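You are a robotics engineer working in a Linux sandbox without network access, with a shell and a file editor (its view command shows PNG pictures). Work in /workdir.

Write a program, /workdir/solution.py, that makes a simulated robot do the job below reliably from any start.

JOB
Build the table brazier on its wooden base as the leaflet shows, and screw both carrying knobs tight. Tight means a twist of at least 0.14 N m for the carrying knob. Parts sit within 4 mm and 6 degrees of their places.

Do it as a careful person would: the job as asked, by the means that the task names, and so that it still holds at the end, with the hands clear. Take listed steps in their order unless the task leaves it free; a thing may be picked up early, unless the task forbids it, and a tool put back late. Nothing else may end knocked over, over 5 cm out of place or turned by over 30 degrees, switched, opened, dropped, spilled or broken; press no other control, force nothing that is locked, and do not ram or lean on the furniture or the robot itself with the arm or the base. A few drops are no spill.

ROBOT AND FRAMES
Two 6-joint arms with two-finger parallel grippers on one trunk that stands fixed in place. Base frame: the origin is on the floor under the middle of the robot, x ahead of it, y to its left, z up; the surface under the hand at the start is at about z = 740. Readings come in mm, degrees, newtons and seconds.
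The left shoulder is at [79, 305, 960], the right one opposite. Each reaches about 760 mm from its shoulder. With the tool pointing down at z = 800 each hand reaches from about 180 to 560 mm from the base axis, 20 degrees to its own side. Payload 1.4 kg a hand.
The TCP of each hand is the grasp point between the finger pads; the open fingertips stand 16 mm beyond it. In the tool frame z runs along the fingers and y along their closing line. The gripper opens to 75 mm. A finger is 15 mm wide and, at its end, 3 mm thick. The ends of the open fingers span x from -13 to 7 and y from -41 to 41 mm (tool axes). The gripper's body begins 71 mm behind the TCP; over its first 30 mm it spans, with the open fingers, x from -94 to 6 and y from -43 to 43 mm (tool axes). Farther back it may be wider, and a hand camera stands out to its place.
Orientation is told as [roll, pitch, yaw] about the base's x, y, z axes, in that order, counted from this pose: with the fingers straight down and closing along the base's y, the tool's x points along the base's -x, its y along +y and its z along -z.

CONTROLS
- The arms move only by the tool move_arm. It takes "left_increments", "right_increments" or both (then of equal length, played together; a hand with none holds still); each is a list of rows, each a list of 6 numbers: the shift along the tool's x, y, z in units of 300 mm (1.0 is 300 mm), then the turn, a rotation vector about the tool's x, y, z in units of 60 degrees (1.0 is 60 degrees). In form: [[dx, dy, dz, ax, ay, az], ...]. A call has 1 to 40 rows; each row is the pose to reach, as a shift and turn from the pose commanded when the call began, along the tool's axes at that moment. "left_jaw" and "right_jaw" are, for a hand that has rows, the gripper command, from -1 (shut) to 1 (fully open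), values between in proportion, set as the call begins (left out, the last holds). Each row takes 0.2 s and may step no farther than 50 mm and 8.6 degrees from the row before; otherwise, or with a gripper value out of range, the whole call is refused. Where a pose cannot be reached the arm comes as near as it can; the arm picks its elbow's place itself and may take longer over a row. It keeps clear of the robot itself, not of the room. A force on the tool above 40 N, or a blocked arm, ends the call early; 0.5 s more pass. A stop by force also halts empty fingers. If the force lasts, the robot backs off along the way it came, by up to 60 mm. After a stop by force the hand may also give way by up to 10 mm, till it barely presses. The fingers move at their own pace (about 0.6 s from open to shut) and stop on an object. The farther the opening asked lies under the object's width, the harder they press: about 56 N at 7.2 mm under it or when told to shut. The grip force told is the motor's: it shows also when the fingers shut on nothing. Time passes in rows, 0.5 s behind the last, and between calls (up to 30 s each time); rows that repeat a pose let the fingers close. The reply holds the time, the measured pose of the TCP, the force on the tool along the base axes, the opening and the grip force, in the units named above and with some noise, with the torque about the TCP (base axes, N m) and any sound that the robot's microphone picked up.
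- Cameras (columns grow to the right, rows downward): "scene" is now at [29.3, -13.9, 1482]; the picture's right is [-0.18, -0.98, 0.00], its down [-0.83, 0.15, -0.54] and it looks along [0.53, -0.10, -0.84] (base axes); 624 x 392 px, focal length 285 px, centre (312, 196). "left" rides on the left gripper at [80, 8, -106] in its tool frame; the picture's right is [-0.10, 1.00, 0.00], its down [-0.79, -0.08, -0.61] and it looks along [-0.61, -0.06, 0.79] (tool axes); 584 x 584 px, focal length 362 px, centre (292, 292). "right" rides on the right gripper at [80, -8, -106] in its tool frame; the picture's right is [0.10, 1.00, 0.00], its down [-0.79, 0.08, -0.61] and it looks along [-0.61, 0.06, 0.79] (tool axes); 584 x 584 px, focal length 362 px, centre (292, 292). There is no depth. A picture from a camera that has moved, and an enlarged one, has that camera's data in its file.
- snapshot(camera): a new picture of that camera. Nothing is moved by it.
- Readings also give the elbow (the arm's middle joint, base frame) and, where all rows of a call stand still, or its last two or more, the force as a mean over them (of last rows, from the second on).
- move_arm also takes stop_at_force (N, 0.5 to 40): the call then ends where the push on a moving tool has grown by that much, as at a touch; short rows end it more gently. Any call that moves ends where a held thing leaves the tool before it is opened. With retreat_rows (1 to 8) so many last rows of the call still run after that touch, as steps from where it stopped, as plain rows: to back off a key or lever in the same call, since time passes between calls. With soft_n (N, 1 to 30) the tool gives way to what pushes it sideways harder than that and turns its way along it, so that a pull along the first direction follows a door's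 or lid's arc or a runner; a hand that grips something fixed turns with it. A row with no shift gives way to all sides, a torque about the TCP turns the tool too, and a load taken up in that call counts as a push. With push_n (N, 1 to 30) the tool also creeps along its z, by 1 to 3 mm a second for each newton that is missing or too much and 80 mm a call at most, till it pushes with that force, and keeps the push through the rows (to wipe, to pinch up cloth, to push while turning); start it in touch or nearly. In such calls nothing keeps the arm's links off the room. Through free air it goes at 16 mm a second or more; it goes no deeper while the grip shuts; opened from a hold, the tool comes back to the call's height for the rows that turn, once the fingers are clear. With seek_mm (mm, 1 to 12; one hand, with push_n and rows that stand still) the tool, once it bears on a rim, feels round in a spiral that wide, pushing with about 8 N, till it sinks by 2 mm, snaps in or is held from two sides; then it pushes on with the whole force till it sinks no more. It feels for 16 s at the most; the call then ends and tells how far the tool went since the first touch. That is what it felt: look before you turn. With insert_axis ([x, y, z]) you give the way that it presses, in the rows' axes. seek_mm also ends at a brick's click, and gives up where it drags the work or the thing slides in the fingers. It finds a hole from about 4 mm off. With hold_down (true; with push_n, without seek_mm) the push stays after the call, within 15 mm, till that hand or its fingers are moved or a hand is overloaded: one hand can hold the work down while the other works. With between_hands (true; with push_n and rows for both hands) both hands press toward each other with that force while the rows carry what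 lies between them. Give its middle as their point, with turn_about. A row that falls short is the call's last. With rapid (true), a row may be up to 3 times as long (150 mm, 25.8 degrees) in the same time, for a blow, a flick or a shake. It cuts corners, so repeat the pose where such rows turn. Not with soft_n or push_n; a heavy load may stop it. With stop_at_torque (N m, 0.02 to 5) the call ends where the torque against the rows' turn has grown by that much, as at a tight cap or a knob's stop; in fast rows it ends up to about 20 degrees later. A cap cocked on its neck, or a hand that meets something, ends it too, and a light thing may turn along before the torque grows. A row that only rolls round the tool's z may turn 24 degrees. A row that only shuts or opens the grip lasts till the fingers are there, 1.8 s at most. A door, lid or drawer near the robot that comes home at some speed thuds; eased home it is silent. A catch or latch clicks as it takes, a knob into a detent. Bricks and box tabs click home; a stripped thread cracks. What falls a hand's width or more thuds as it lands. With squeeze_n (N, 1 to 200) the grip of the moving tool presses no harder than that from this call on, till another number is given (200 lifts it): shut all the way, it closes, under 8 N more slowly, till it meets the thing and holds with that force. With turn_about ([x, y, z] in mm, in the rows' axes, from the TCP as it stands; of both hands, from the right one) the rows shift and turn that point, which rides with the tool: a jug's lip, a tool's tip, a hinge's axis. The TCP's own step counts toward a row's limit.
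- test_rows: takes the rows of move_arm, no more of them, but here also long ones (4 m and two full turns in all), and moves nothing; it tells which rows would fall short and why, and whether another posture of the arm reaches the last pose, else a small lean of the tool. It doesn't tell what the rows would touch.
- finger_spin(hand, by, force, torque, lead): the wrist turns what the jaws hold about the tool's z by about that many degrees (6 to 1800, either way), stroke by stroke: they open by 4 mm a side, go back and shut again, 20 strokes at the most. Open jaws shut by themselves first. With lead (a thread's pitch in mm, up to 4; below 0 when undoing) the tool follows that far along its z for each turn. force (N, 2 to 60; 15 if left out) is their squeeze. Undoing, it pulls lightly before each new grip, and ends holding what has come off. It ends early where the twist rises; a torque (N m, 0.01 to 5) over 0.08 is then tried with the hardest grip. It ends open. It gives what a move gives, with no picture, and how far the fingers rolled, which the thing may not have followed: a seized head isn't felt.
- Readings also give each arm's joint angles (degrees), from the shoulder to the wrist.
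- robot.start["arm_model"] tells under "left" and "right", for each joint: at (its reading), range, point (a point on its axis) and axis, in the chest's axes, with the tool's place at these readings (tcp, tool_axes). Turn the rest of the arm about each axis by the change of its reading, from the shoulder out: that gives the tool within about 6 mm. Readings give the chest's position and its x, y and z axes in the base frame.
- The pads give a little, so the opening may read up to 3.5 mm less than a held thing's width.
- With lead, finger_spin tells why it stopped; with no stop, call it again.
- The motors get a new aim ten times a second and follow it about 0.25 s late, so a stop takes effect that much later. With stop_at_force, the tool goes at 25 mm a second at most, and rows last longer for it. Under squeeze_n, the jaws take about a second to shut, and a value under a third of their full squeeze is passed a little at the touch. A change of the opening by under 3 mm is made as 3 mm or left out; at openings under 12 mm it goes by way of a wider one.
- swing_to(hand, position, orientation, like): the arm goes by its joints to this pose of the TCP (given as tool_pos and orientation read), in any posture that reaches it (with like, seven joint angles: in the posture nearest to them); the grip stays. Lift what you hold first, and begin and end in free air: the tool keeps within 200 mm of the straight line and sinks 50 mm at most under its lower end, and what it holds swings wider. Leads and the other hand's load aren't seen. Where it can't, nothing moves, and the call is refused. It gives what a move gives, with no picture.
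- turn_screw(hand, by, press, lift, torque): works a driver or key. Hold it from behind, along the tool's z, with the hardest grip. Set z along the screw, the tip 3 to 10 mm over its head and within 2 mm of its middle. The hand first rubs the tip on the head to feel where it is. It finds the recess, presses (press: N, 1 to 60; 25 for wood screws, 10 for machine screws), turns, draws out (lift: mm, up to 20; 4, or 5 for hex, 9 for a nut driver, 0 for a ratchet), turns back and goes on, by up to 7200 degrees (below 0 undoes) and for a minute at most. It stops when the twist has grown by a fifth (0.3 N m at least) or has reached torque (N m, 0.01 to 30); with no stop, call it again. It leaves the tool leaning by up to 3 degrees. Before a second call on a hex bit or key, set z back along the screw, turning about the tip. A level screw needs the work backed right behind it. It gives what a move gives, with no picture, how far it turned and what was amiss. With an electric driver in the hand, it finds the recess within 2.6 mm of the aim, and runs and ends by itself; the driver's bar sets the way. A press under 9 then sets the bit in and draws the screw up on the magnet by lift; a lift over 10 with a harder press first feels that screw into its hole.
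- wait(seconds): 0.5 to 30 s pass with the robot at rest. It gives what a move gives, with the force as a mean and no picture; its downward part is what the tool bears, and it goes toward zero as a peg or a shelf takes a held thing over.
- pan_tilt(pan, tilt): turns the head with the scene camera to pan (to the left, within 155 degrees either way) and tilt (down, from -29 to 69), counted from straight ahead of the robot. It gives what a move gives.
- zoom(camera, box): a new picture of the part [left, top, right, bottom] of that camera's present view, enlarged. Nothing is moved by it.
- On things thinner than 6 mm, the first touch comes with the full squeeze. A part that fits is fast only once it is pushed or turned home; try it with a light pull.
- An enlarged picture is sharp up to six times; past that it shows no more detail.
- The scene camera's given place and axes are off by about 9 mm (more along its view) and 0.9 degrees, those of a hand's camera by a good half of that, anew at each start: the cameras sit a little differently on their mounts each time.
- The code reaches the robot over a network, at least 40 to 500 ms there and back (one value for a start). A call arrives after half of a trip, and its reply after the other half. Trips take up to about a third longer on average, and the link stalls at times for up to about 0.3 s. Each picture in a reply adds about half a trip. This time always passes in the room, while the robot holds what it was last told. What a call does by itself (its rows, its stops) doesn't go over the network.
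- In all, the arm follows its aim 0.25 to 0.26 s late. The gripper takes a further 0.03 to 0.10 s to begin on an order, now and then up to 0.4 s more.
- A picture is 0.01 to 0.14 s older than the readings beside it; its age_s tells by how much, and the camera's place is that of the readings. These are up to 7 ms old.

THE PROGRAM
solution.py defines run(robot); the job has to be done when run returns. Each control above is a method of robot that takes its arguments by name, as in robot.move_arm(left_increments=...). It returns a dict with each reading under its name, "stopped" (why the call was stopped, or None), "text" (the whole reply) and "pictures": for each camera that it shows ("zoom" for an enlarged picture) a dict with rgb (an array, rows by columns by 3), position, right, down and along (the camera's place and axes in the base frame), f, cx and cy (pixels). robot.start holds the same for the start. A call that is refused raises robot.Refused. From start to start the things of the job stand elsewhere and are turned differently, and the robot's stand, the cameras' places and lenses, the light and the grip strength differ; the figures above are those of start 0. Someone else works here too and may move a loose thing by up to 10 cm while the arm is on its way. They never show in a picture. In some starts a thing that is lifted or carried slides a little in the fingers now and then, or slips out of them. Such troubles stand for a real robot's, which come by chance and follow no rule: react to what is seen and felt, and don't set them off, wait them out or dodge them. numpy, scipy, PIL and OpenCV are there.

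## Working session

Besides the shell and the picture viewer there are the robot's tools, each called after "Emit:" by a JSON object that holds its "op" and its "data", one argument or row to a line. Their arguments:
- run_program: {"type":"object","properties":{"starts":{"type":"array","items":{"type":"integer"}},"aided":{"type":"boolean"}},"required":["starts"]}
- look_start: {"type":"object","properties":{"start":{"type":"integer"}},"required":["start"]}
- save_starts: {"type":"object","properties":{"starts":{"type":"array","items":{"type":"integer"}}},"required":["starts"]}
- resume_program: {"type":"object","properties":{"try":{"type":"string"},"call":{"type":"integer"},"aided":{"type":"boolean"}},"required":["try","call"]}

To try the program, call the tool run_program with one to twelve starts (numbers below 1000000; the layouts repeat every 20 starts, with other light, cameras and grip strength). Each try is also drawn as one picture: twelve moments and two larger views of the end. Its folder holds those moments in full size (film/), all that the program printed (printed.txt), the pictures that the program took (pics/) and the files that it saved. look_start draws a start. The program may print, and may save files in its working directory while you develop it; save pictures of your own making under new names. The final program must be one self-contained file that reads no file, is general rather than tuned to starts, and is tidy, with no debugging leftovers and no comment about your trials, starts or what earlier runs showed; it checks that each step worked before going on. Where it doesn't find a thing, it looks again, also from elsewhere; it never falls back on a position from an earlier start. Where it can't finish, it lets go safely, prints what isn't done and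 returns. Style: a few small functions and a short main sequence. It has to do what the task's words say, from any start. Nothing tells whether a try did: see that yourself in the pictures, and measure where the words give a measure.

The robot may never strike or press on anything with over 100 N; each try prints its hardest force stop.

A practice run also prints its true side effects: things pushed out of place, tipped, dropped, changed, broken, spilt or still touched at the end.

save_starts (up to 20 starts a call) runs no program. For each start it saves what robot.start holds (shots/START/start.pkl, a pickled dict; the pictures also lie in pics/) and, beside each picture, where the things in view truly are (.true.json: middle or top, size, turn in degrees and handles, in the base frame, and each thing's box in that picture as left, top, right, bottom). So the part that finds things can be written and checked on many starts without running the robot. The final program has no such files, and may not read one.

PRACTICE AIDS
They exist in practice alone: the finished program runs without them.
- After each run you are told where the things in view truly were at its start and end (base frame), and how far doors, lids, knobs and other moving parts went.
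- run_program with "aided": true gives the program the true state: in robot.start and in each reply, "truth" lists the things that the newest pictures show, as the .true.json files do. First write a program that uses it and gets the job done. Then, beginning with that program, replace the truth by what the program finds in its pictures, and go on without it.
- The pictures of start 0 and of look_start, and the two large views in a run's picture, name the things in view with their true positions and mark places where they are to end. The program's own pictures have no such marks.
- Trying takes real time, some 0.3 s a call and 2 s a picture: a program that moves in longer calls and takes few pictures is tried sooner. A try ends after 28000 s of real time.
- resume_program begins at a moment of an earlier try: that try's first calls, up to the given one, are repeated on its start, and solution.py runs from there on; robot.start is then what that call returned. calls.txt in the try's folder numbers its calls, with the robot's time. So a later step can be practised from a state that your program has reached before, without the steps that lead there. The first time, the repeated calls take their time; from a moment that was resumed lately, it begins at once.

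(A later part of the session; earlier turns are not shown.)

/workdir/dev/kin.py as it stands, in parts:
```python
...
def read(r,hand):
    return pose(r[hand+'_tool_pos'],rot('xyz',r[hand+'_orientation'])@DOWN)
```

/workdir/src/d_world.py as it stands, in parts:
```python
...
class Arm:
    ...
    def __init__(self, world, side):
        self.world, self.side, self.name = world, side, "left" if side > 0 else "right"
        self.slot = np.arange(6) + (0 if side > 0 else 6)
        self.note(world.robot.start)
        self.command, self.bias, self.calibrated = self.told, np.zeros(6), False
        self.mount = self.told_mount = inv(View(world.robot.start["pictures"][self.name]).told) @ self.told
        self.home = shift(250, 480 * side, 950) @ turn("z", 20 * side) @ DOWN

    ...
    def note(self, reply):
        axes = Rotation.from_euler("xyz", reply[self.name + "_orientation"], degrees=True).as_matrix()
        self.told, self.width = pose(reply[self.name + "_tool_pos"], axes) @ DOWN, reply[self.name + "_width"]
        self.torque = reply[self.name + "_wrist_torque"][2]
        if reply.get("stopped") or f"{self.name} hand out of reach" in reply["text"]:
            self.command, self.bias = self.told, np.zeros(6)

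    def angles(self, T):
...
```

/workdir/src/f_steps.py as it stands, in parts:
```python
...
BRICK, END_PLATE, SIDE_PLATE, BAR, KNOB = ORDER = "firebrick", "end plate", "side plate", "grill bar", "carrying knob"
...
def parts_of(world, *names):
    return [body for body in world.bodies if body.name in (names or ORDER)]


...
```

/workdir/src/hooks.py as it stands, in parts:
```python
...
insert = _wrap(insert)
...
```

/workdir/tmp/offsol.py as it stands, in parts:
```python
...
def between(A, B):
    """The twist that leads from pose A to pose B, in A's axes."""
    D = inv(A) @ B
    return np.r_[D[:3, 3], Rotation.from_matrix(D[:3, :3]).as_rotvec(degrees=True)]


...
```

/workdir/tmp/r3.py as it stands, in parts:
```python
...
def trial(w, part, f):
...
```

```bash
cd /workdir; cat src/f_steps.py
```

```text
# ---------------------------------------------------------------- the parts and their places

BRICK, END_PLATE, SIDE_PLATE, BAR, KNOB = ORDER = "firebrick", "end plate", "side plate", "grill bar", "carrying knob"
HALF_TURNS = [np.eye(4), turn("z", 180)]
PLATE_PLAY, BAR_PLAY = (0.7, 0.4, 0.3, 2, 0.2, 0.3), (0.7, 0.6, 0.4, 0.1, 0.2, 0.3)


class Part(Body):
    """side: the hand that fits it. grip: height of the TCP in it. Lifted by `rise` it is clear of its
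    place; below `snag` nothing can catch it any more. play: how far it may lie off in its holder.
    turns: the turns that leave it the same."""

    def __init__(self, name, shape, size, grip, rise, snag, play, turns=HALF_TURNS, bottom=0.0):
        super().__init__(name, shape, size, bottom)
        self.grip, self.rise, self.snag, self.play, self.turns = grip, rise, snag, play, turns
        self.width, self.upturned, self.done = size[1], False, False
        self.side = self.place = None

    def grasp(self, tilt):
        """The tool's pose in the part's frame. A fallen bar is taken with the fingertips."""
        return shift(z=9 if self.name == BAR and self.fallen is not None else self.grip) @ DOWN @ turn("y", tilt)

    def stand(self, upturned):
        """A knob that stands on its head is taken by its foot."""
        if upturned != self.upturned:
            self.shape, self.upturned = self.shape.placed(shift(z=37) @ turn("x", 180)), upturned
            self.width, self.grip = (22, 39) if upturned else (32, 36)


def make_parts():
    rolls = [T @ turn("x", roll) for T in HALF_TURNS for roll in range(-35, 36, 5)]
    spins = [turn("z", angle) for angle in range(0, 360, 15)]
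    kinds = [
        ((BRICK, shape_of((YELLOW, [block(48.5, 27, 0, 22)])), (97, 54, 22), 24, 22, 2.4, (0.7, 0.7, 0.3, 0.3, 0.3, 0.4)),
         [(side, shift(-51 * side, v, 24)) for side in (1, -1) for v in (35, -35)]),
        ((END_PLATE, end_plate_shape(), (172, 3, 84), 76, 22, 7, PLATE_PLAY),
         [(1, shift(u, 0, 24) @ turn("z", 90)) for u in (106, -106)]),
        ((SIDE_PLATE, side_plate_shape(), (240, 3, 62), 56, 75, 15, PLATE_PLAY),
         [(1, shift(0, v, 33)) for v in (74, -74)]),
        ((BAR, bar_shape(), (240, 10, 10), 2, 10, 10, BAR_PLAY, rolls, -5),
         [(-1, shift(0, 57.5 - 23 * k, 106)) for k in range(6)]),
        ((KNOB, knob_shape(), (32, 32, 37), 36, 15, 10, (0.7, 0.7, 2.5, 0.7, 0.7, 0.1), spins),
         [(side, shift(-150 * side, 0, 20.5) @ turn("z", 90 + 80 * side)) for side in (1, -1)])]
    for kind, places in kinds:
        for side, place in places:
            part = Part(*kind)
            part.side, part.place = side, place
            yield part


def make_things(world):
    world.base = world.add(Body("base", base_shape(), (350, 192, 30)))
    plate_rack = world.add(Body("plate rack", plate_rack_shape(), (140, 184, 30)))
    bar_rack = world.add(Body("bar rack", bar_rack_shape(), (160, 224, 27)))
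    for part in make_parts():
        world.add(part)
    for k, plate in enumerate(parts_of(world, END_PLATE, SIDE_PLATE)):
        plate.holder, plate.rel = plate_rack, shift(0, 46 * k - 69, 10)
    for k, bar in enumerate(parts_of(world, BAR)):
        bar.holder, bar.rel = bar_rack, shift(0, 40 * k - 100, 27)


def parts_of(world, *names):
    return [body for body in world.bodies if body.name in (names or ORDER)]


def loose_parts(world, *names):
    return [part for part in parts_of(world, *names) if part.holder is None]


def survey(world):
    """Finds everything that stands on the table and gives each hand the loose parts on its side."""
    search(world, world.contents(None))
    for name in (BRICK, KNOB):
        parts = [part for part in loose_parts(world, name) if part.fallen is None]
        leftmost_first = sorted(parts, key=lambda part: -world.pose(part)[1, 3])
        for part, (slot, upturned) in zip(parts, [(other.slot, other.upturned) for other in leftmost_first]):
            part.slot = slot
            part.stand(upturned)


def calibrate(world, arm):
    """Looks at the base from a few sides, which tells the filter the joints' offsets."""
    target = move(world.pose(world.base), (-60 * arm.side, 0, 25))
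    for yaw, tilt in ((25, 15), (70, 0), (-10, 25), (45, 0)):
        axes = turn("z", -yaw * arm.side) @ DOWN @ turn("y", -tilt)
        arm.travel(pose(target) @ axes @ shift(60, 0, -140))
        world.measure(arm.look(), world.base)
    arm.calibrated = True
    arm.go_home()


# ---------------------------------------------------------------- taking and setting down

def room(world, part, tool, opening):
    """How far the open hand is from the table and from all things but the part and what lies under it."""
    points, below = move(tool, hand_points(opening)), (*tool[:2, 3], TABLE + 5)
    under = [body for body in world.bodies if not isinstance(body, Part) and body.gap(world.pose(body), below) < 0]
    return min(world.gap(points, under + [part, part.holder]).min(), points[:, 2].min() - TABLE + 10)


def ease(world, arm, part, T, grasp, rise, opening):
    """How well the hand can hold the part at T and `rise` above it, by the joints' freedom and the room
    round it. Above 0 it is comfortable, below -6 impossible."""
    tool = T @ grasp
    score = min(arm.freedom(tool), arm.freedom(shift(z=rise) @ tool), 10) - 4
    return min(score, room(world, part, tool, opening) - 2) if score > -6 else score


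def easiest(world, arm, part, poses, grasp, rise, opening):
    options = ((ease(world, arm, part, T, grasp, rise, opening), T) for T in poses)
    return max(options, key=lambda option: option[0] - 0.1 * lean_of(option[1]))


def plan_grip(world, arm, part, goals=(), rise=25, least=0, least_later=0):
    """The tilt of the hand, the part's turn for the grip and the goal that suit each other best, if any do."""
    plans, now = [], world.pose(part)
    for tilt in {KNOB: [0], END_PLATE: range(-32, 17, 8)}.get(part.name, range(-24, 17, 8)):
        grasp = part.grasp(tilt)
        first, here = easiest(world, arm, part, [now @ S for S in part.turns], grasp, 24, part.width + 9)
        later, goal = easiest(world, arm, part, goals, grasp, rise, part.width + 3) if goals and first > least else (6, None)
        if first > least and later > least_later:
            score = min(first, later) + 0.2 * max(first, later) - 0.1 * (abs(tilt) + lean_of(here))
            plans.append((score, tilt, inv(now) @ here, goal))
    return max(plans, key=lambda plan: plan[0])[1:] if plans else None


def reach_for(world, arm, part, tilt, here, opening):
    """Looks twice on the way down and brings the open fingers round the part; gives the tool's aim."""
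    def over(T, height):
        return T @ here @ shift(z=height) @ part.grasp(tilt)

    world.hands_away(but=[arm])
    arm.jaws(75)
    arm.travel(over(world.pose(part), 65))
    T = world.locate(arm.look(), part, doubt=6)
    if part.holder is not world.base:
        arm.line(arm.drawn_in(over(T, part.middle[2] + part.half[2] - part.grip + 28)))
        T = world.locate(arm.look(), part)
    arm.jaws(opening)
    arm.settle(arm.drawn_in(over(T, 24)), 1.6)
    if part.holder is world.base:
        T = world.measure(arm.look(), world.base) @ part.rel
    arm.settle(over(T, 0), 1.3, step=8)
    return over(T, 0)


def pick(world, arm, part, tilt, here):
    tool = world.pose(part) @ here @ part.grasp(tilt)
    spare = next((s for s in (21, 15) if part.name != BAR and room(world, part, tool, part.width + s) > 4), 9)
    T = reach_for(world, arm, part, tilt, here, part.width + spare)
    arm.jaws(0)
    if not arm.grips(part.width):
        raise Trouble(f"a {part.name} was not gripped")
    off = between(arm.pose, T) * (1, 0, 1, 0, 1, 0)
    if part.fallen is None:
        part.source = part.holder, part.rel
    part.holder, part.rel, part.fallen = arm, twist(off) @ inv(part.grasp(tilt)), None
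    arm.settle(arm.drawn_in(shift(z=30) @ arm.pose), 3, step=6)
    check_hold(arm)


def check_hold(arm):
    if not arm.grips(arm.load.width):
        raise Trouble(f"a {arm.load.name} has left the fingers")


def look_past_load(arm):
    """Measures how the part lies between the fingers and gives the view with the part masked."""
    check_hold(arm)
    part, view = arm.load, arm.look()
    slip = 0.2 if part.name in (SIDE_PLATE, BAR) else 2  # the camera does not see their ends
    cov = spread(slip, 0.4, slip, 0.3, 0.75 * slip, 0.3)
    M, _, share = fit(view, part.shape.untinted().placed(part.rel), arm.mount, cov, view.mask)
    if share > FOUND:
        part.rel = inv(arm.mount) @ M @ part.rel
    view.mask = view.covered(part.shape.solids, arm.mount @ part.rel)
    return view


def let_go(arm):
    """Hands the part's weight over, opens the fingers a little and draws them up."""
    arm.relax()
    arm.jaws(arm.width + 9)
    arm.line(arm.drawn_in(shift(z=32) @ arm.aim()), 8)


def set_down(world, arm, spot):
    part = arm.load
    arm.travel(shift(z=25) @ spot @ inv(part.rel))
    look_past_load(arm)
    arm.settle(shift(z=8) @ spot @ inv(part.rel), 2)
    arm.line(shift(z=-4) @ spot @ inv(part.rel), 4)
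    world.put(part, arm.pose @ part.rel, doubt=3)
    let_go(arm)
    world.locate(arm.look(), part)


def free_spots(world, part, near, reserved):
    """Places on the table with room round them, those near a point first."""
    front, right, left = world.table
    grid = box(np.arange(max(front + 25, 245), 560, 10), np.arange(right + 90, left - 90, 10), [TABLE])
    options = []
    for yaw in (0, 90):
        points = grid[:, None] + move(turn("z", yaw), part.points)
        room = np.min([world.gap(points, without=[part])] + [body.gap(T, points) for body, T in reserved], 0).min(1)
        cost = norm(grid[:, :2] - near, axis=1) - 6 * np.minimum(room, 40)
        fits = (room > 14) & (points[..., 0].min(1) > front + 8)
        options += [(c, on_table(x, y, yaw)) for c, (x, y, _) in zip(cost[fits], grid[fits])]
    return [T for _, T in sorted(options, key=lambda option: option[0])][:450:3]


def set_aside(world, arm, near, reserved=()):
    """Sets the held part down on a free place near a point."""
    part = arm.load
    for spot in free_spots(world, part, near, reserved):
        score, T = easiest(world, arm, part, [spot @ S for S in part.turns], inv(part.rel), 25, part.width + 9)
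        if score > 0:
            return set_down(world, arm, T)
    raise Trouble(f"there is no room to set a {part.name} down")


def own_side(arm):
    return 330, 380 * arm.side


def relocate(world, arm, part, near, reserved):
    """Moves a loose part to a free place near a point; tells whether this hand could."""
    if plan_grip(world, arm, part, least=-4):
        for spot in free_spots(world, part, near, reserved):
            if plan := plan_grip(world, arm, part, [spot @ S for S in part.turns], least=-4, least_later=0):
                pick(world, arm, part, *plan[:2])
                set_down(world, arm, plan[2])
                return True
    return False


def in_the_way(world, part, reserved, margin=12):
    points = move(world.pose(part), part.points)
    return any(body.gap(T, points).min() < margin for body, T in reserved)


def move_aside(world, part, reserved):
    """Moves a loose part out of the reserved room and into reach of the hand that is to fit it.
    Where the fingers have no room, a neighbour is moved first."""
    own, other = world.arms[part.side], world.arms[-part.side]
    for _ in range(4):
        if plan_grip(world, own, part, least=-4) and not in_the_way(world, part, reserved):
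            return
        moves = [(own, part, own_side(own), reserved)]
        moves += [(arm, neighbour, own_side(arm), reserved) for neighbour in loose_parts(world) for arm in (own, other)
                  if neighbour is not part and in_the_way(world, neighbour, [(part, world.pose(part))], 26)]
        if not any(relocate(world, *args) for args in moves + [(other, part, (300, 0), [])]):
            break
    raise Trouble(f"there is no room for a {part.name}")


def turn_upright(world, knob):
    """Takes a knob that stands on its head by its foot and passes it to the other hand, which sets it down."""
    for giver in sorted(world.arms.values(), key=lambda arm: -arm.side * world.pose(knob)[1, 3]):
        if plan := plan_grip(world, giver, knob, least=-6):
            break
    else:
        raise Trouble(f"a fallen {KNOB} is out of reach")
    taker = world.arms[-giver.side]
    pick(world, giver, knob, *plan[:2])
    offered = shift(320, 0, 1020) @ turn("x", 90 * giver.side) @ turn("z", -100 * giver.side)
    giver.travel(offered)
    giver.settle(offered, 2)
    grasp = shift(z=1) @ turn("z", -90 * giver.side)
    T = offered @ knob.rel
    taker.jaws(60)
    taker.travel(T @ grasp @ shift(z=-45))
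    for distance in (30, 12, 0):
        view = taker.look()
        camera = world.camera(view)
        M, _, share = fit(view, knob.shape.untinted(), inv(camera) @ T, spread(5, 5, 5, 3, 3, 0.1), view.mask)
        if share < FOUND:
            raise Trouble(f"the {KNOB} is not to be seen in the other hand")
        T = camera @ M
        taker.settle(T @ grasp @ shift(z=-distance), 1.4, step=8)
    taker.jaws(0)
    if not taker.grips(32):
        raise Trouble(f"the {KNOB} was not taken over")
    knob.stand(upturned=False)
    knob.holder, knob.rel = taker, inv(knob.grasp(0))
    giver.jaws(40)
    giver.line(giver.aim() @ shift(z=-35))
    giver.go_home()
    set_aside(world, taker, (330, 250 * taker.side))


# ---------------------------------------------------------------- bringing things into reach

def sweep(world, body, way):
    """The room that a thing and its contents pass through when it slides along these poses."""
    corners = [world.pose(body)] + way
    poses = corners[:1] + [T for A, B in zip(corners, way) for T in steps(A, B, 20)]
    return [(body, T) for T in poses] + [(part, T @ part.rel) for T in poses for part in world.contents(body)]


def overhang(world, body, T):
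    return max(0, world.table[0] - move(T, body.points)[:, 0].min())


def find_way(world, body, goals):
    """A slide to the first of these goals that can be got to, straight or round a corner, past the base and the racks."""
    start, skip = world.pose(body), [body] + world.contents(body) + loose_parts(world)
    needed = min(12, *(world.gap(move(world.pose(b), b.points), skip).min() - 1 for b in [body] + world.contents(body)))
    for goal in goals:
        corners = [on_table(A[0, 3], B[1, 3], yaw_of(A)) for A, B in ((goal, start), (start, goal))]
        for way in [goal], [corners[0], goal], [corners[1], goal]:
            if overhang(world, body, goal) < 30 and all(world.gap(move(T, b.points), skip).min() > needed
                                                        for b, T in sweep(world, body, way)[::-1]):
                return way


def handle(world, arm, body, way):
    """Where on the base or a rack the hand can grip it for this slide, and how wide the grip is."""
    points, width = {"base": ([(-106 * arm.side, -33, 48)], 12), "bar rack": ([(-67, -108, 30), (67, -108, 30)], 16),
                     "plate rack": (box((-48, 48), (-77, -90), [32]), 24)}[body.name]
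    options = []
    for point, tilt in product(points, (10, 20, 28, 34, 42)):
        grasp = pose(point) @ turn("z", 90) @ DOWN @ turn("y", -tilt)
        tools = [T @ grasp for T in [world.pose(body), shift(z=25) @ world.pose(body)] + way]
        room = world.gap(move(tools[0], hand_points(width + 24)), [body] + loose_parts(world)).min()
        options.append((min(*map(arm.freedom, tools), room, 8) - 0.05 * tilt, grasp))
    score, grasp = max(options, key=lambda option: option[0])
    return (grasp, width) if score > -2.5 else None


def drag(world, body, goal, grasps):
    """Pulls on until the hands' readings tell that the gripped thing is at the goal."""
    aim = now = world.pose(body)
    for _ in range(4):
        way = steps(aim, aim @ twist(between(now, goal)), 9, 2)[:40]
        stopped, aim = world.move({arm: [T @ grasp for T in way] for arm, grasp in grasps.items()}), way[-1]
        seen = np.mean([between(goal, arm.pose @ inv(grasp)) for arm, grasp in grasps.items()], 0)
        now = goal @ twist(seen * (1, 1, 0, 0, 0, 1))
        if stopped or norm(seen[:2]) < 5:
            break
    world.put(body, now, doubt=6)
    for arm in grasps:
        arm.relax()


def slide(world, body, way, arms):
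    """Grips the base or a rack with those hands that reach it and slides it along these poses."""
    grips = {arm: grip for arm in arms if (grip := handle(world, arm, body, way))}
    if not grips:
        raise Trouble(f"the {body.name} is out of reach")
    world.hands_away(but=grips)
    for arm, (grasp, width) in grips.items():
        arm.jaws(width + 30)
        arm.travel(shift(z=50) @ world.pose(body) @ grasp)
        T = world.measure(arm.look(), body, doubt=6)
        arm.settle(arm.drawn_in(shift(z=25) @ T @ grasp), 2)
        arm.settle(T @ grasp, 1.5, step=8)
        arm.jaws(0)
        if not arm.grips(width):
            raise Trouble(f"the {body.name} was not gripped")
    grasps = {arm: inv(world.pose(body)) @ arm.pose for arm in grips}
    for goal in way:
        drag(world, body, goal, grasps)
    for arm, (grasp, width) in grips.items():
        arm.jaws(width + 24)
        arm.line(arm.drawn_in(shift(z=50) @ arm.aim()))
        world.measure(arm.look(), body)


def clear_way(world, body, way):
    reserved = sweep(world, body, way)
    for part in sorted(loose_parts(world), key=lambda part: (part.name != BRICK, -abs(world.pose(part)[1, 3]))):
        if body is world.base or in_the_way(world, part, reserved):
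            move_aside(world, part, reserved)


def stretch(world, T):
    """How far the hands have to reach for the farthest place on a base that stands at T."""
    return max(norm((T @ part.place)[:2, 3] - hub(part.side)[:2]) + 0.3 * part.rise for part in parts_of(world))


def bring_base(world):
    """Slides the base to where both hands can work on all of it."""
    def cost(T):
        return (max(stretch(world, T), 498) + 0.5 * overhang(world, base, T) + 0.4 * abs(yaw_of(T) + 87)
                + 0.03 * norm(between(world.pose(base), T)))

    base = world.base
    goals = [on_table(*goal) for goal in product(range(340, 450, 10), range(-40, 70, 10), range(-97, -81, 5))]
    for _ in range(4):
        way = find_way(world, base, sorted(goals, key=cost))
        if not way or cost(world.pose(base)) < cost(way[-1]) + 10:
            return
        clear_way(world, base, way)
        slide(world, base, way, world.arms.values())
    raise Trouble("the base did not slide into reach")


def bring_rack(world, arm, rack):
    """Slides a rack nearer, by no more than its last part needs."""
    def handy(T):
        return easiest(world, arm, last, [shift(x=10) @ T @ last.rel @ S for S in last.turns], last.grasp(0), 24, 0)[0] > 0

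    start, last = world.pose(rack), world.contents(rack)[-1]
    moves = sorted(product(range(10, 200, 10), range(-60, 101, 20), (-10, 0, 10)), key=lambda m: norm(m * np.array([1, 1, 2])))
    way = not handy(start) and find_way(world, rack, filter(handy, (shift(-dx, dy * arm.side) @ start @ turn("z", yaw) for dx, dy, yaw in moves)))
    if way and handle(world, arm, rack, way):
        clear_way(world, rack, way)
        rack.origin = start if rack.origin is None else rack.origin
        slide(world, rack, way, [arm])


def astray(world):
    """The racks that have been slid and are not back yet."""
    return [rack for rack in world.bodies
            if rack.origin is not None and norm(between(world.pose(rack), rack.origin)) > 25]


def return_racks(world):
    for _ in range(3):
        for rack in astray(world):
            way = find_way(world, rack, [shift(y=dy) @ rack.origin for dy in (0, 8, -8, 16, -16)]) or [rack.origin]
            slide(world, rack, way, [world.arms[1 if rack.name == "plate rack" else -1]])
```

```bash
cd /workdir; cat src/g_build.py
```

```text
# ---------------------------------------------------------------- fitting the parts

NUDGES = sorted(((i + j / 2, 0.87 * j) for i in range(-3, 4) for j in range(-2, 3)),
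                key=lambda nudge: norm(np.multiply(nudge, (1, 1.4))))[:17]


def way_in(part, place, height):
    """Where the part is to be at this height over its place. A brick starts well clear of the end
    wall of its pocket and is then led down along that wall."""
    outward = np.interp(height, (10, 15), (8, -2.7)) if part.name == BRICK else 0
    return shift(outward * np.sign(place[0, 3]), 0, height) @ place


def lower(arm, base, place, top):
    """Lowers the part from `top` over its place until it is in or caught; gives the height left."""
    part = arm.load
    for height in np.linspace(top, -4.5, int(top / 9) + 2)[1:]:
        arm.line(base @ way_in(part, place, height) @ inv(part.rel), 3)
        left = between(base @ place, arm.pose @ part.rel)[2]
        if left > height + 9:
            break
    check_hold(arm)
    return left


def insert(world, arm, holder, place):
    """Lines the held part up by sight and lowers it; where it catches, lifts it and tries a little aside."""
    part = arm.load
    pitch = 1.6 if part.name == KNOB else 2.6
    arm.travel(world.pose(holder) @ way_in(part, place, part.rise + 18) @ inv(part.rel))
    heights = (part.rise + 10, part.rise + 4)
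    for nudge in NUDGES:
        aim = place @ shift(*np.multiply(nudge, pitch))
        for height in heights:
            T = world.measure(look_past_load(arm), holder)
            corners = move(part.rel, block(*part.half[:2], 0, 0))
            arm.settle(T @ way_in(part, aim, height) @ inv(part.rel), 0.43 * pitch, corners)
        left = lower(arm, T, aim, height)
        if left < part.snag:
            break
        heights = (left + 7 if part.name in (SIDE_PLATE, KNOB) else part.rise + 6,)
        arm.settle(T @ way_in(part, aim, heights[0] + 2) @ inv(part.rel), 3, step=6)
    else:
        raise Trouble(f"a {part.name} does not go into its place")
    part.holder, part.rel = holder, place @ shift(z=6 * (part.name == KNOB))
    let_go(arm)


def handiest(world, arm, holder, places):
    return max(places, key=lambda place: arm.freedom(world.pose(holder) @ place @ inv(arm.load.rel)))


def put_back(world, arm):
    """Returns the held part to its rack or to the table."""
    holder, place = arm.load.source
    if holder is None:
        set_aside(world, arm, own_side(arm))
    else:
        insert(world, arm, holder, handiest(world, arm, holder, [place @ S for S in arm.load.turns]))


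def fetch(world, part, goals):
    """Takes the part with a hand that can also put it in; gives that arm."""
    either = part.holder is None and part.name != KNOB
    arms = [world.arms[side] for side in (part.side, -part.side)[:1 + either]]
    for least in (0, 0, -3, -6):
        for arm in arms:
            if plan := plan_grip(world, arm, part, goals, part.rise + 10, least, max(least - 2, -6)):
                pick(world, arm, part, *plan[:2])
                return arm
        if part.holder is None and part.name in (BRICK, KNOB):
            move_aside(world, part, [])
        elif part.holder not in (None, world.base):
            bring_rack(world, arms[0], part.holder)
    raise Trouble(f"a {part.name} is out of reach")


def mount(world, part):
    places = [part.place @ S for S in HALF_TURNS[:1 if part.name == KNOB else 2]]
    arm = fetch(world, part, [world.pose(world.base) @ place for place in places])
    insert(world, arm, world.base, handiest(world, arm, world.base, places))
    arm.jaws(75)
    world.locate(arm.look(), part)


def crooked_bars(world, tolerance):
    """Measures the bars' lengthwise places from the head; gives those that have to be set anew."""
    world.hands_away()
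    world.look_over()
    view = world.zoom(world.pose(world.base) @ shift(z=70), 150)
    base = world.measure(view, world.base)
    for bar in parts_of(world, BAR):
        world.locate_in(view, base, bar, (4,) + BAR_PLAY[1:])
    return [bar for bar in parts_of(world, BAR) if abs(bar.rel[0, 3]) > tolerance]


# ---------------------------------------------------------------- screwing the knobs down

def roll_lag(arm):
    """Degrees by which the wrist's roll is held back from its clockwise turn."""
    return -between(arm.command, arm.told)[5]


def is_tight(arm, idle):
    """Grips hard and leads the wrist a few degrees on, which limits the twist to about 0.4 N m.
    idle: the lag and the torque that a freely running knob gives."""
    arm.jaws(0)
    if not arm.grips(32):
        raise Trouble(f"a {KNOB} has come off its stud")
    held = 0
    for _ in range(12):
        arm.roll([3 + idle[0] - roll_lag(arm)] * 2)
        held += roll_lag(arm) > idle[0] + 2 and arm.torque > idle[1] + 0.2
        if held == 2 or roll_lag(arm) < idle[0] + 0.9:
            break
    return held == 2


def begin_stroke(world, arm, knob):
    """Sets the open fingers round the knob; gives how far they can roll from there past the bars' ends."""
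    axis = reach_for(world, arm, knob, 0, np.eye(4), 44)[:3, 3] - (0, 0, knob.rel[2, 3] - knob.place[2, 3] - 3)
    square = yaw_of(world.pose(world.base)) + 90 + 90 * knob.side
    tools = [T for yaw in range(25, -26, -1) if arm.freedom(T := pose(axis) @ turn("z", square + yaw) @ DOWN) > 1][:46]
    if len(tools) < 12:
        raise Trouble(f"there is no room to turn a {KNOB}")
    arm.settle(tools[len(tools) // 2], 1)
    arm.roll([-(len(tools) // 2)])
    return len(tools) - 1


def tighten(world, knob):
    """Turns the knob in short strokes, with a grip so light that it slips at the stop, then makes it fast."""
    arm = world.arms[knob.side]
    stroke, felt = begin_stroke(world, arm, knob), []
    start = arm.command
    for k in range(int(4000 / stroke)):
        arm.roll([0, 0, stroke / 2, stroke], 29.7)
        felt.append((roll_lag(arm), arm.torque))
        arm.roll(np.linspace(0, between(arm.command, start)[5], 3), 38)
        idle = np.median(felt, 0)
        if k % 16 == 15 or k > 3 and felt[-1][0] > idle[0] + 0.5:
            if is_tight(arm, idle):
                let_go(arm)
                knob.rel = knob.place
                world.locate(arm.look(), knob)
                return knob.rel[2, 3] < knob.place[2, 3] + 3.5
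            arm.roll([0, 0, between(arm.command, start)[5]], 38)
    raise Trouble(f"a {KNOB} does not come tight")


# ---------------------------------------------------------------- the job

def get_ready(world):
    for arm in world.arms.values():
        arm.line(arm.home, 30)
        arm.find_camera()
    make_things(world)


def fit_all(world, name):
    for part in parts_of(world, name):
        if not part.done:
            if name != KNOB or part.holder is not world.base:
                mount(world, part)
            part.done = name != KNOB or tighten(world, part)


def true_bars(world, tolerance):
    for _ in range(4):
        crooked = crooked_bars(world, tolerance)
        if not crooked:
            return
        for bar in crooked:
            bar.done = False
        fit_all(world, BAR)
    raise Trouble("the grill bars do not lie evenly")


def build(world):
    """Does whatever is still left of the job."""
    if not world.table:
        survey(world)
        world.table = table_edges(world)
    for arm in world.arms.values():
        if not arm.calibrated:
            calibrate(world, arm)
    for knob in loose_parts(world, KNOB):
        if knob.upturned:
            turn_upright(world, knob)
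    if not world.contents(world.base):
        bring_base(world)
    for name in ORDER:
        fit_all(world, name)
        if name in (BAR, KNOB):
            true_bars(world, 3.3 if any(knob.holder for knob in parts_of(world, KNOB)) else 2.4)
    return_racks(world)
    if undone(world):
        raise Trouble("the last check failed")


def free_hands(world):
    """Lets go of what the hands only touch and puts back what they hold."""
    reply = world.robot.wait(seconds=0.5)
    for arm in world.arms.values():
        arm.note(reply)
        if arm.load and not arm.grips(arm.load.width):
            world.lay(arm.load, world.pose(arm.load))
        arm.relax()
        if not arm.load:
            arm.jaws(min(75, arm.width + 10))
    for arm in sorted(world.arms.values(), key=lambda arm: bool(arm.load)):
        if arm.load:
            put_back(world, arm)
        arm.go_home()


def undone(world):
    return ([f"a {part.name} is not {'tight' if part.name == KNOB else 'in its place'}"
             for part in parts_of(world) if not part.done] + [f"the {rack.name} is not back" for rack in astray(world)])


def leave(world):
    """Frees the hands, returns the racks and takes the hands away, as far as each of these can be done."""
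    for step in (free_hands, return_racks, World.hands_away):
        with suppress(Trouble):
            step(world)


def carry_on(world):
    for attempt in range(12):
        try:
            if attempt:
                free_hands(world)
                survey(world)
            build(world)
            break
        except Trouble as trouble:
            print("Setback:", trouble)
    leave(world)
    print("Not done: " + "; ".join(undone(world)) if undone(world) else "The brazier is built and both knobs are tight.")


def run(robot):
    world = World(robot)
    get_ready(world)
    carry_on(world)
```

```bash
cd /workdir; ls runs/028_start52 | head -20; tail -12 runs/028_start52/calls.txt | cut -c1-400; ls runs/028_start52/pics | tail -6; sed -n 1,12p runs/028_start52/log.txt | cut -c1-200
```

```text
calls.txt
f001.jpg
f002.jpg
f003.jpg
f004.jpg
f005.jpg
f006.jpg
f007.jpg
f008.jpg
f009.jpg
f010.jpg
f011.jpg
f012.jpg
f013.jpg
f014.jpg
f015.jpg
f016.jpg
f017.jpg
f018.jpg
f019.jpg
402 697.4 s move_arm
403 698.4 s move_arm
404 700.5 s move_arm
405 702.3 s move_arm
406 704.1 s move_arm
407 704.2 s snapshot
408 711.6 s move_arm
409 713.0 s move_arm
410 719.6 s move_arm
411 719.7 s snapshot
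412 721.8 s move_arm
413 721.9 s snapshot
455_right.json
455_right.png
459_left.json
459_left.png
461_left.json
461_left.png
[286 0] free_hands 
[293 528] survey 
[295 529] find  base  0.5
[296 529]    fit 1 n=20 share 0.54 w 2545 d [-0.3 -0.6 -0.1 -0.2 -0.1  0.4] sd [0.1 0.2 0.3 0.1 0.1 0. ] 0.6s
[296 529]   -> find True [369.  30. 740. -88.]
[296 529] find  plate rack  0.5
[297 529]    fit 2 n=61 share 0.67 w 2097 d [-0.  -0.   0.2  0.2 -0.1  0. ] sd [0.2 0.2 0.3 0.  0.1 0. ] 0.7s
[297 529]   -> find True [ 539.  327.  740. -111.]
[297 529] find  bar rack  0.5
[298 529]    fit 3 n=9 share 0.71 w 1434 d [ 0.   0.1 -0.4  0.2  0.2  0. ] sd [0.2 0.2 0.4 0.1 0.1 0. ] 0.4s
[298 529]   -> find True [ 553. -365.  740.  -83.]
[298 529] find_seated  firebrick
```

```bash
cd /workdir; ls runs/028_start52/pics | tr '\n' ' ' | cut -c1-1500; echo; for f in $(ls runs/028_start52/pics/*left.json | tail -4); do echo $f; cat $f | cut -c1-400; echo; done; grep -n "CHECKPOINT" runs/028_start52/log.txt | tail -3; ls runs/028_start52/state*
```

```text
339_scene.json 339_scene.png 340_zoom.json 340_zoom.png 341_zoom.json 341_zoom.png 342_zoom.json 342_zoom.png 343_zoom.json 343_zoom.png 344_zoom.json 344_zoom.png 345_zoom.json 345_zoom.png 346_zoom.json 346_zoom.png 347_zoom.json 347_zoom.png 350_right.json 350_right.png 352_right.json 352_right.png 371_right.json 371_right.png 378_right.json 378_right.png 392_right.json 392_right.png 395_right.json 395_right.png 397_right.json 397_right.png 417_scene.json 417_scene.png 419_scene.json 419_scene.png 420_zoom.json 420_zoom.png 421_zoom.json 421_zoom.png 422_zoom.json 422_zoom.png 423_zoom.json 423_zoom.png 424_zoom.json 424_zoom.png 425_zoom.json 425_zoom.png 426_zoom.json 426_zoom.png 429_right.json 429_right.png 431_right.json 431_right.png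 442_right.json 442_right.png 445_right.json 445_right.png 455_right.json 455_right.png 459_left.json 459_left.png 461_left.json 461_left.png 

runs/028_start52/pics/459_left.json
{"position": [349.8, 386.5, 953.6], "right": [-0.9676, 0.2516, 0.0215], "down": [0.1672, 0.5743, 0.8013], "along": [0.1893, 0.779, -0.5978], "f": 362.5, "cx": 292.0, "cy": 292.0, "age_s": 0.028}

runs/028_start52/pics/461_left.json
{"position": [351.0, 388.6, 924.2], "right": [-0.9682, 0.2481, 0.0315], "down": [0.1735, 0.576, 0.7989], "along": [0.18, 0.779, -0.6007], "f": 362.5, "cx": 292.0, "cy": 292.0, "age_s": 0.049}

71:[303 529] CHECKPOINT firebrick 303
100:[361 630] CHECKPOINT trial 361
172:[379 651] CHECKPOINT firebrick 379
runs/028_start52/state_303.pkl
runs/028_start52/state_361.pkl
runs/028_start52/state_379.pkl
```

```bash
cd /workdir; cat tmp/ed.py; cat tmp/r3.py | sed -n '/def RESUME/,$p'; python - <<'E'
import sys; sys.path.insert(0,'tmp')
s=open('src/d_world.py').read()
old='''        if reply.get("stopped") or f"{self.name} hand out of reach" in reply["text"]:
            self.command, self.bias = self.told, np.zeros(6)
'''
new='''        cut_short = reply.get("stopped") or f"{self.name} hand out of reach" in reply["text"]
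        if self.command is None or cut_short or norm(between(self.command, self.told)[:3]) > 50:
            self.command, self.bias = self.told, np.zeros(6)
'''
assert old in s; s=s.replace(old,new)
old='''        self.note(world.robot.start)
        self.command, self.bias, self.calibrated = self.told, np.zeros(6), False
'''
new='''        self.command, self.calibrated = None, False
        self.note(world.robot.start)
'''
assert old in s; s=s.replace(old,new)
open('src/d_world.py','w').write(s)
E
grep -n "CHECKPOINT" runs/022_start52/log.txt | cut -c1-80; cat resume.py; cat tl.sh
```

```text
def sub(f,a,b,n=1):
    s=open('/workdir/src/'+f).read(); assert s.count(a)>=1,(f,a); open('/workdir/src/'+f,'w').write(s.replace(a,b) if n==0 else s.replace(a,b,n))
def cut(f,a,b,new):
    s=open('/workdir/src/'+f).read(); i=s.index(a); j=s.index(b,i) if b else len(s); open('/workdir/src/'+f,'w').write(s[:i]+new+s[j:])
def RESUME(w):
    P = parts_of(w, END_PLATE, SIDE_PLATE); B = parts_of(w, BRICK)
    _recover(w); survey(w); mount(w, B[2]); B[2].done = True
    for part, f in ((B[3], 0.95), (P[0], 0.0), (P[1], 0.0), (P[2], 0.0)):
        trial(w, part, f)
55:[48 108] CHECKPOINT bring_base 48
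99:[142 276] CHECKPOINT firebrick 142
120:[176 329] CHECKPOINT firebrick 176
141:[204 372] CHECKPOINT firebrick 204
174:[255 454] CHECKPOINT firebrick 255
195:[288 506] CHECKPOINT end plate 288
218:[320 562] CHECKPOINT end plate 320
241:[354 616] CHECKPOINT side plate 354
264:[392 677] CHECKPOINT side plate 392
288:[432 741] CHECKPOINT grill bar 432
311:[465 802] CHECKPOINT grill bar 465
334:[499 858] CHECKPOINT grill bar 499
357:[533 912] CHECKPOINT grill bar 533
380:[563 958] CHECKPOINT grill bar 563
393:[574 980] CHECKPOINT recover 574
398:[576 982] CHECKPOINT recover 576
439:[606 1012] CHECKPOINT grill bar 606
446:[609 1021] CHECKPOINT recover 609
488:[640 1050] CHECKPOINT grill bar 640
495:[643 1059] CHECKPOINT recover 643
533:[670 1084] CHECKPOINT grill bar 670
540:[673 1093] CHECKPOINT recover 673
# usage: resume.py RUNDIR CALL [file_with_RESUME]
import sys,glob,base64,subprocess
d=f'/workdir/runs/{sys.argv[1]}'
subprocess.run(['/workdir/src/build.sh','hooks.py'])
blob=base64.b64encode(open(f'{d}/state_{sys.argv[2]}.pkl','rb').read()).decode()
code=open(sys.argv[3]).read() if len(sys.argv)>3 else 'def RESUME(w): carry_on(w)\n'
open('/workdir/solution.py','a').write(f'\nCALLS={sys.argv[2]}\n'+code+f'\nBLOB="{blob}"\n')
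print(d.split('/')[-1],len(blob))
#!/bin/sh
R=${1:-$(ls /workdir/runs | tail -1)}; echo $R
grep "DROP\|TRUE\|TEXT\|STOP\|Error\|> find_\|RECOV\|SETBACK\|> pick\|> mount\|> lower\|Trouble" /workdir/runs/$R/log.txt | awk '!s[substr($0,index($0,"]"))]++' | sed -E 's/ +/ /g; s/\[ /[/g; s/([0-9]\.[0-9])[0-9]+/\1/g' | cut -c1-140
```

```bash
cd /workdir; sed -i 's/self.told)\[:3\]) > 50:/self.told)[:3]) > 80:/' src/d_world.py; cp tmp/drop.py tmp/r3.py; cat >> tmp/r3.py <<'E'

def RESUME(w):
    B = parts_of(w, BAR)
    for part, f in ((B[0], 0.0), (B[1], 0.3), (B[2], 0.55), (B[3], 0.8), (B[4], 1.0)):
        trial(w, part, f)
E
python resume.py 022_start52 432 tmp/r3.py
```

```text
022_start52 194888
```

Emit:
{"op": "resume_program", "data": {
  "try": "022_start52",
  "call": 432,
  "aided": true
}}

```text
start 52: the program ran to its end; ended at 1086 s after 197 calls; force stops 0; side effects: none; picture: runs/029_start52/film.png
truly, at the start (base frame, mm): brazier base middle [519.0, -24.0, 763.0], turned -91.0 degrees; firebrick middle [335.0, 277.0, 751.0], turned 107.0 degrees; firebrick middle [328.0, 116.0, 751.0], turned -120.0 degrees; firebrick middle [315.0, -229.0, 751.0], turned 110.0 degrees; firebrick middle [363.0, -403.0, 751.0], turned -51.0 degrees; notched end plate middle [475.0, 358.0, 792.0], turned -111.0 degrees; side plate middle [561.0, 326.0, 781.0], turned -111.0 degrees; notched end plate middle [518.0, 342.0, 792.0], turned -111.0 degrees; side plate middle [604.0, 310.0, 781.0], turned -111.0 degrees; grill bar middle [459.0, -368.0, 767.0], turned -83.0 degrees; grill bar middle [499.0, -363.0, 767.0], turned -83.0 degrees; grill bar middle [538.0, -358.0, 767.0], turned -83.0 degrees; grill bar middle [578.0, -353.0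, 767.0], turned -83.0 degrees; grill bar middle [618.0, -348.0, 767.0], turned -83.0 degrees; grill bar middle [658.0, -343.0, 767.0], turned -83.0 degrees; carrying knob middle [349.0, -47.0, 758.0], turned 32.0 degrees
truly, at the end (base frame, mm): brazier base middle [373.0, 36.0, 763.0], turned -88.0 degrees; firebrick middle [405.0, 89.0, 775.0], turned 92.0 degrees; firebrick middle [336.0, 86.0, 775.0], turned -88.0 degrees; firebrick middle [409.0, -14.0, 775.0], turned -87.0 degrees; firebrick middle [341.0, -16.0, 775.0], turned 92.0 degrees; notched end plate middle [378.0, -70.0, 806.0], turned -178.0 degrees; side plate middle [447.0, 39.0, 805.0], turned 92.0 degrees; notched end plate middle [369.0, 141.0, 806.0], turned 2.0 degrees; side plate middle [300.0, 33.0, 805.0], turned -88.0 degrees; grill bar middle [431.0, 40.0, 846.0], turned 92.0 degrees; grill bar middle [461.0, -263.0, 764.0], turned -42.0 degrees; grill bar middle [489.0, -142.0, 745.0], turned 4.0 degrees; grill bar middle [579.0, -352.0, 767.0], turned -83.0 degrees; grill bar middle [619.0, -347.0, 767.0], turned -83.0 degrees; grill bar middle [658.0, -343.0, 767.0], turned -83.0 degrees; carrying knob middle [331.0, 488.0, 758.0], turned 33.0 degrees
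Traceback (most recent call last):
  File "solution.py", line 1706, in run
    try: RESUME(_load(robot, BLOB, CALLS)) if "RESUME" in globals() else _run(robot)
         ~~~~~~^^^^^^^^^^^^^^^^^^^^^^^^^^^
  File "solution.py", line 1744, in RESUME
    trial(w, part, f)
    ~~~~~^^^^^^^^^^^^
  File "solution.py", line 1739, in trial
    raise Trouble("gave up")
<run_path>.Trouble: gave up
```

```bash
cd /workdir; ./tl.sh
```

```text
029_start52
[445 769] -> pick 9.3 [-1.7 0. -2. 0. 16.1 0. ]
[446 770] DROPPED grill bar 0.0 of 47 rows at [449.2 -375.5 795.1]
[454 785] TRUE grill bar [460.0, -367.0, 767.0] -83.0 11
[454 785] TRUE grill bar [499.0, -362.0, 767.0] -83.0 11
[454 785] TRUE grill bar [539.0, -358.0, 767.0] -83.0 11
[454 785] TRUE grill bar [578.0, -353.0, 767.0] -83.0 10
[454 785] TRUE grill bar [618.0, -348.0, 767.0] -83.0 10
[454 785] TRUE grill bar [658.0, -343.0, 767.0] -83.0 10
[460 786] -> find_seated True
[474 816] -> pick 9.3 [-0.9 0. -2.5 0. 15.9 0. ]
[486 839] -> lower 0.1 [1.2 -0.7 0.1 -0.1 -0.2 0. ] aim [0. 57.5]
[491 845] -> mount [0.1 -0.1 0. -0. -0. 0. ]
[491 845] RECOVERED 0
[503 870] -> pick 9.3 [-0. 0. -1.5 0. 7.9 0. ]
[505 875] TEXT heard: thud
[505 875] DROPPED grill bar 0.3 of 42 rows at [500.1 -269.6 886. ]
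[513 889] TRUE grill bar [431.0, 40.0, 846.0] 92.0 11
[513 889] TRUE grill bar [495.0, -268.0, 767.0] -45.0 65
[513 889] TRUE grill bar [578.0, -353.0, 767.0] -83.0 11
[513 889] TRUE grill bar [618.0, -348.0, 767.0] -83.0 11
[513 889] TRUE grill bar [658.0, -343.0, 767.0] -83.0 11
[534 922] -> pick 9.3 [-0.5 0. -2.6 0. 0.2 0. ]
[536 928] DROPPED grill bar 0.5 of 35 rows at [485.4 -146.1 886.7]
[545 945] TRUE grill bar [461.0, -263.0, 764.0] -42.0 161
[545 945] TRUE grill bar [490.0, -141.0, 745.0] 4.0 12
[545 945] TRUE grill bar [579.0, -352.0, 767.0] -83.0 11
[545 945] TRUE grill bar [619.0, -347.0, 767.0] -83.0 11
[552 946] -> find_seated False
[553 946] -> find_fallen True [481. -145.1 754.6] 3.0 2.1
[576 996] STOP stopped in row 1 (right hand): the held thing left the tool; the commanded pose is now the measured one
[576 996] SETBACK the right arm stopped: stopped in row 1 (right hand): the held thing left the tool; the commanded pose is now the measured
[584 1010] TRUE grill bar [489.0, -142.0, 745.0] 4.0 11
[592 1012] -> find_fallen True [487.6 -148.6 741. ] 3.3 0.2
[611 1053] SETBACK something is in the way of the right hand
[627 1070] -> find_fallen True [492.7 -150.4 732.1] 3.7 1.3
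[629 1070] SETBACK a grill bar is out of reach
 raise Trouble("gave up")
<run_path>.Trouble: gave up
```

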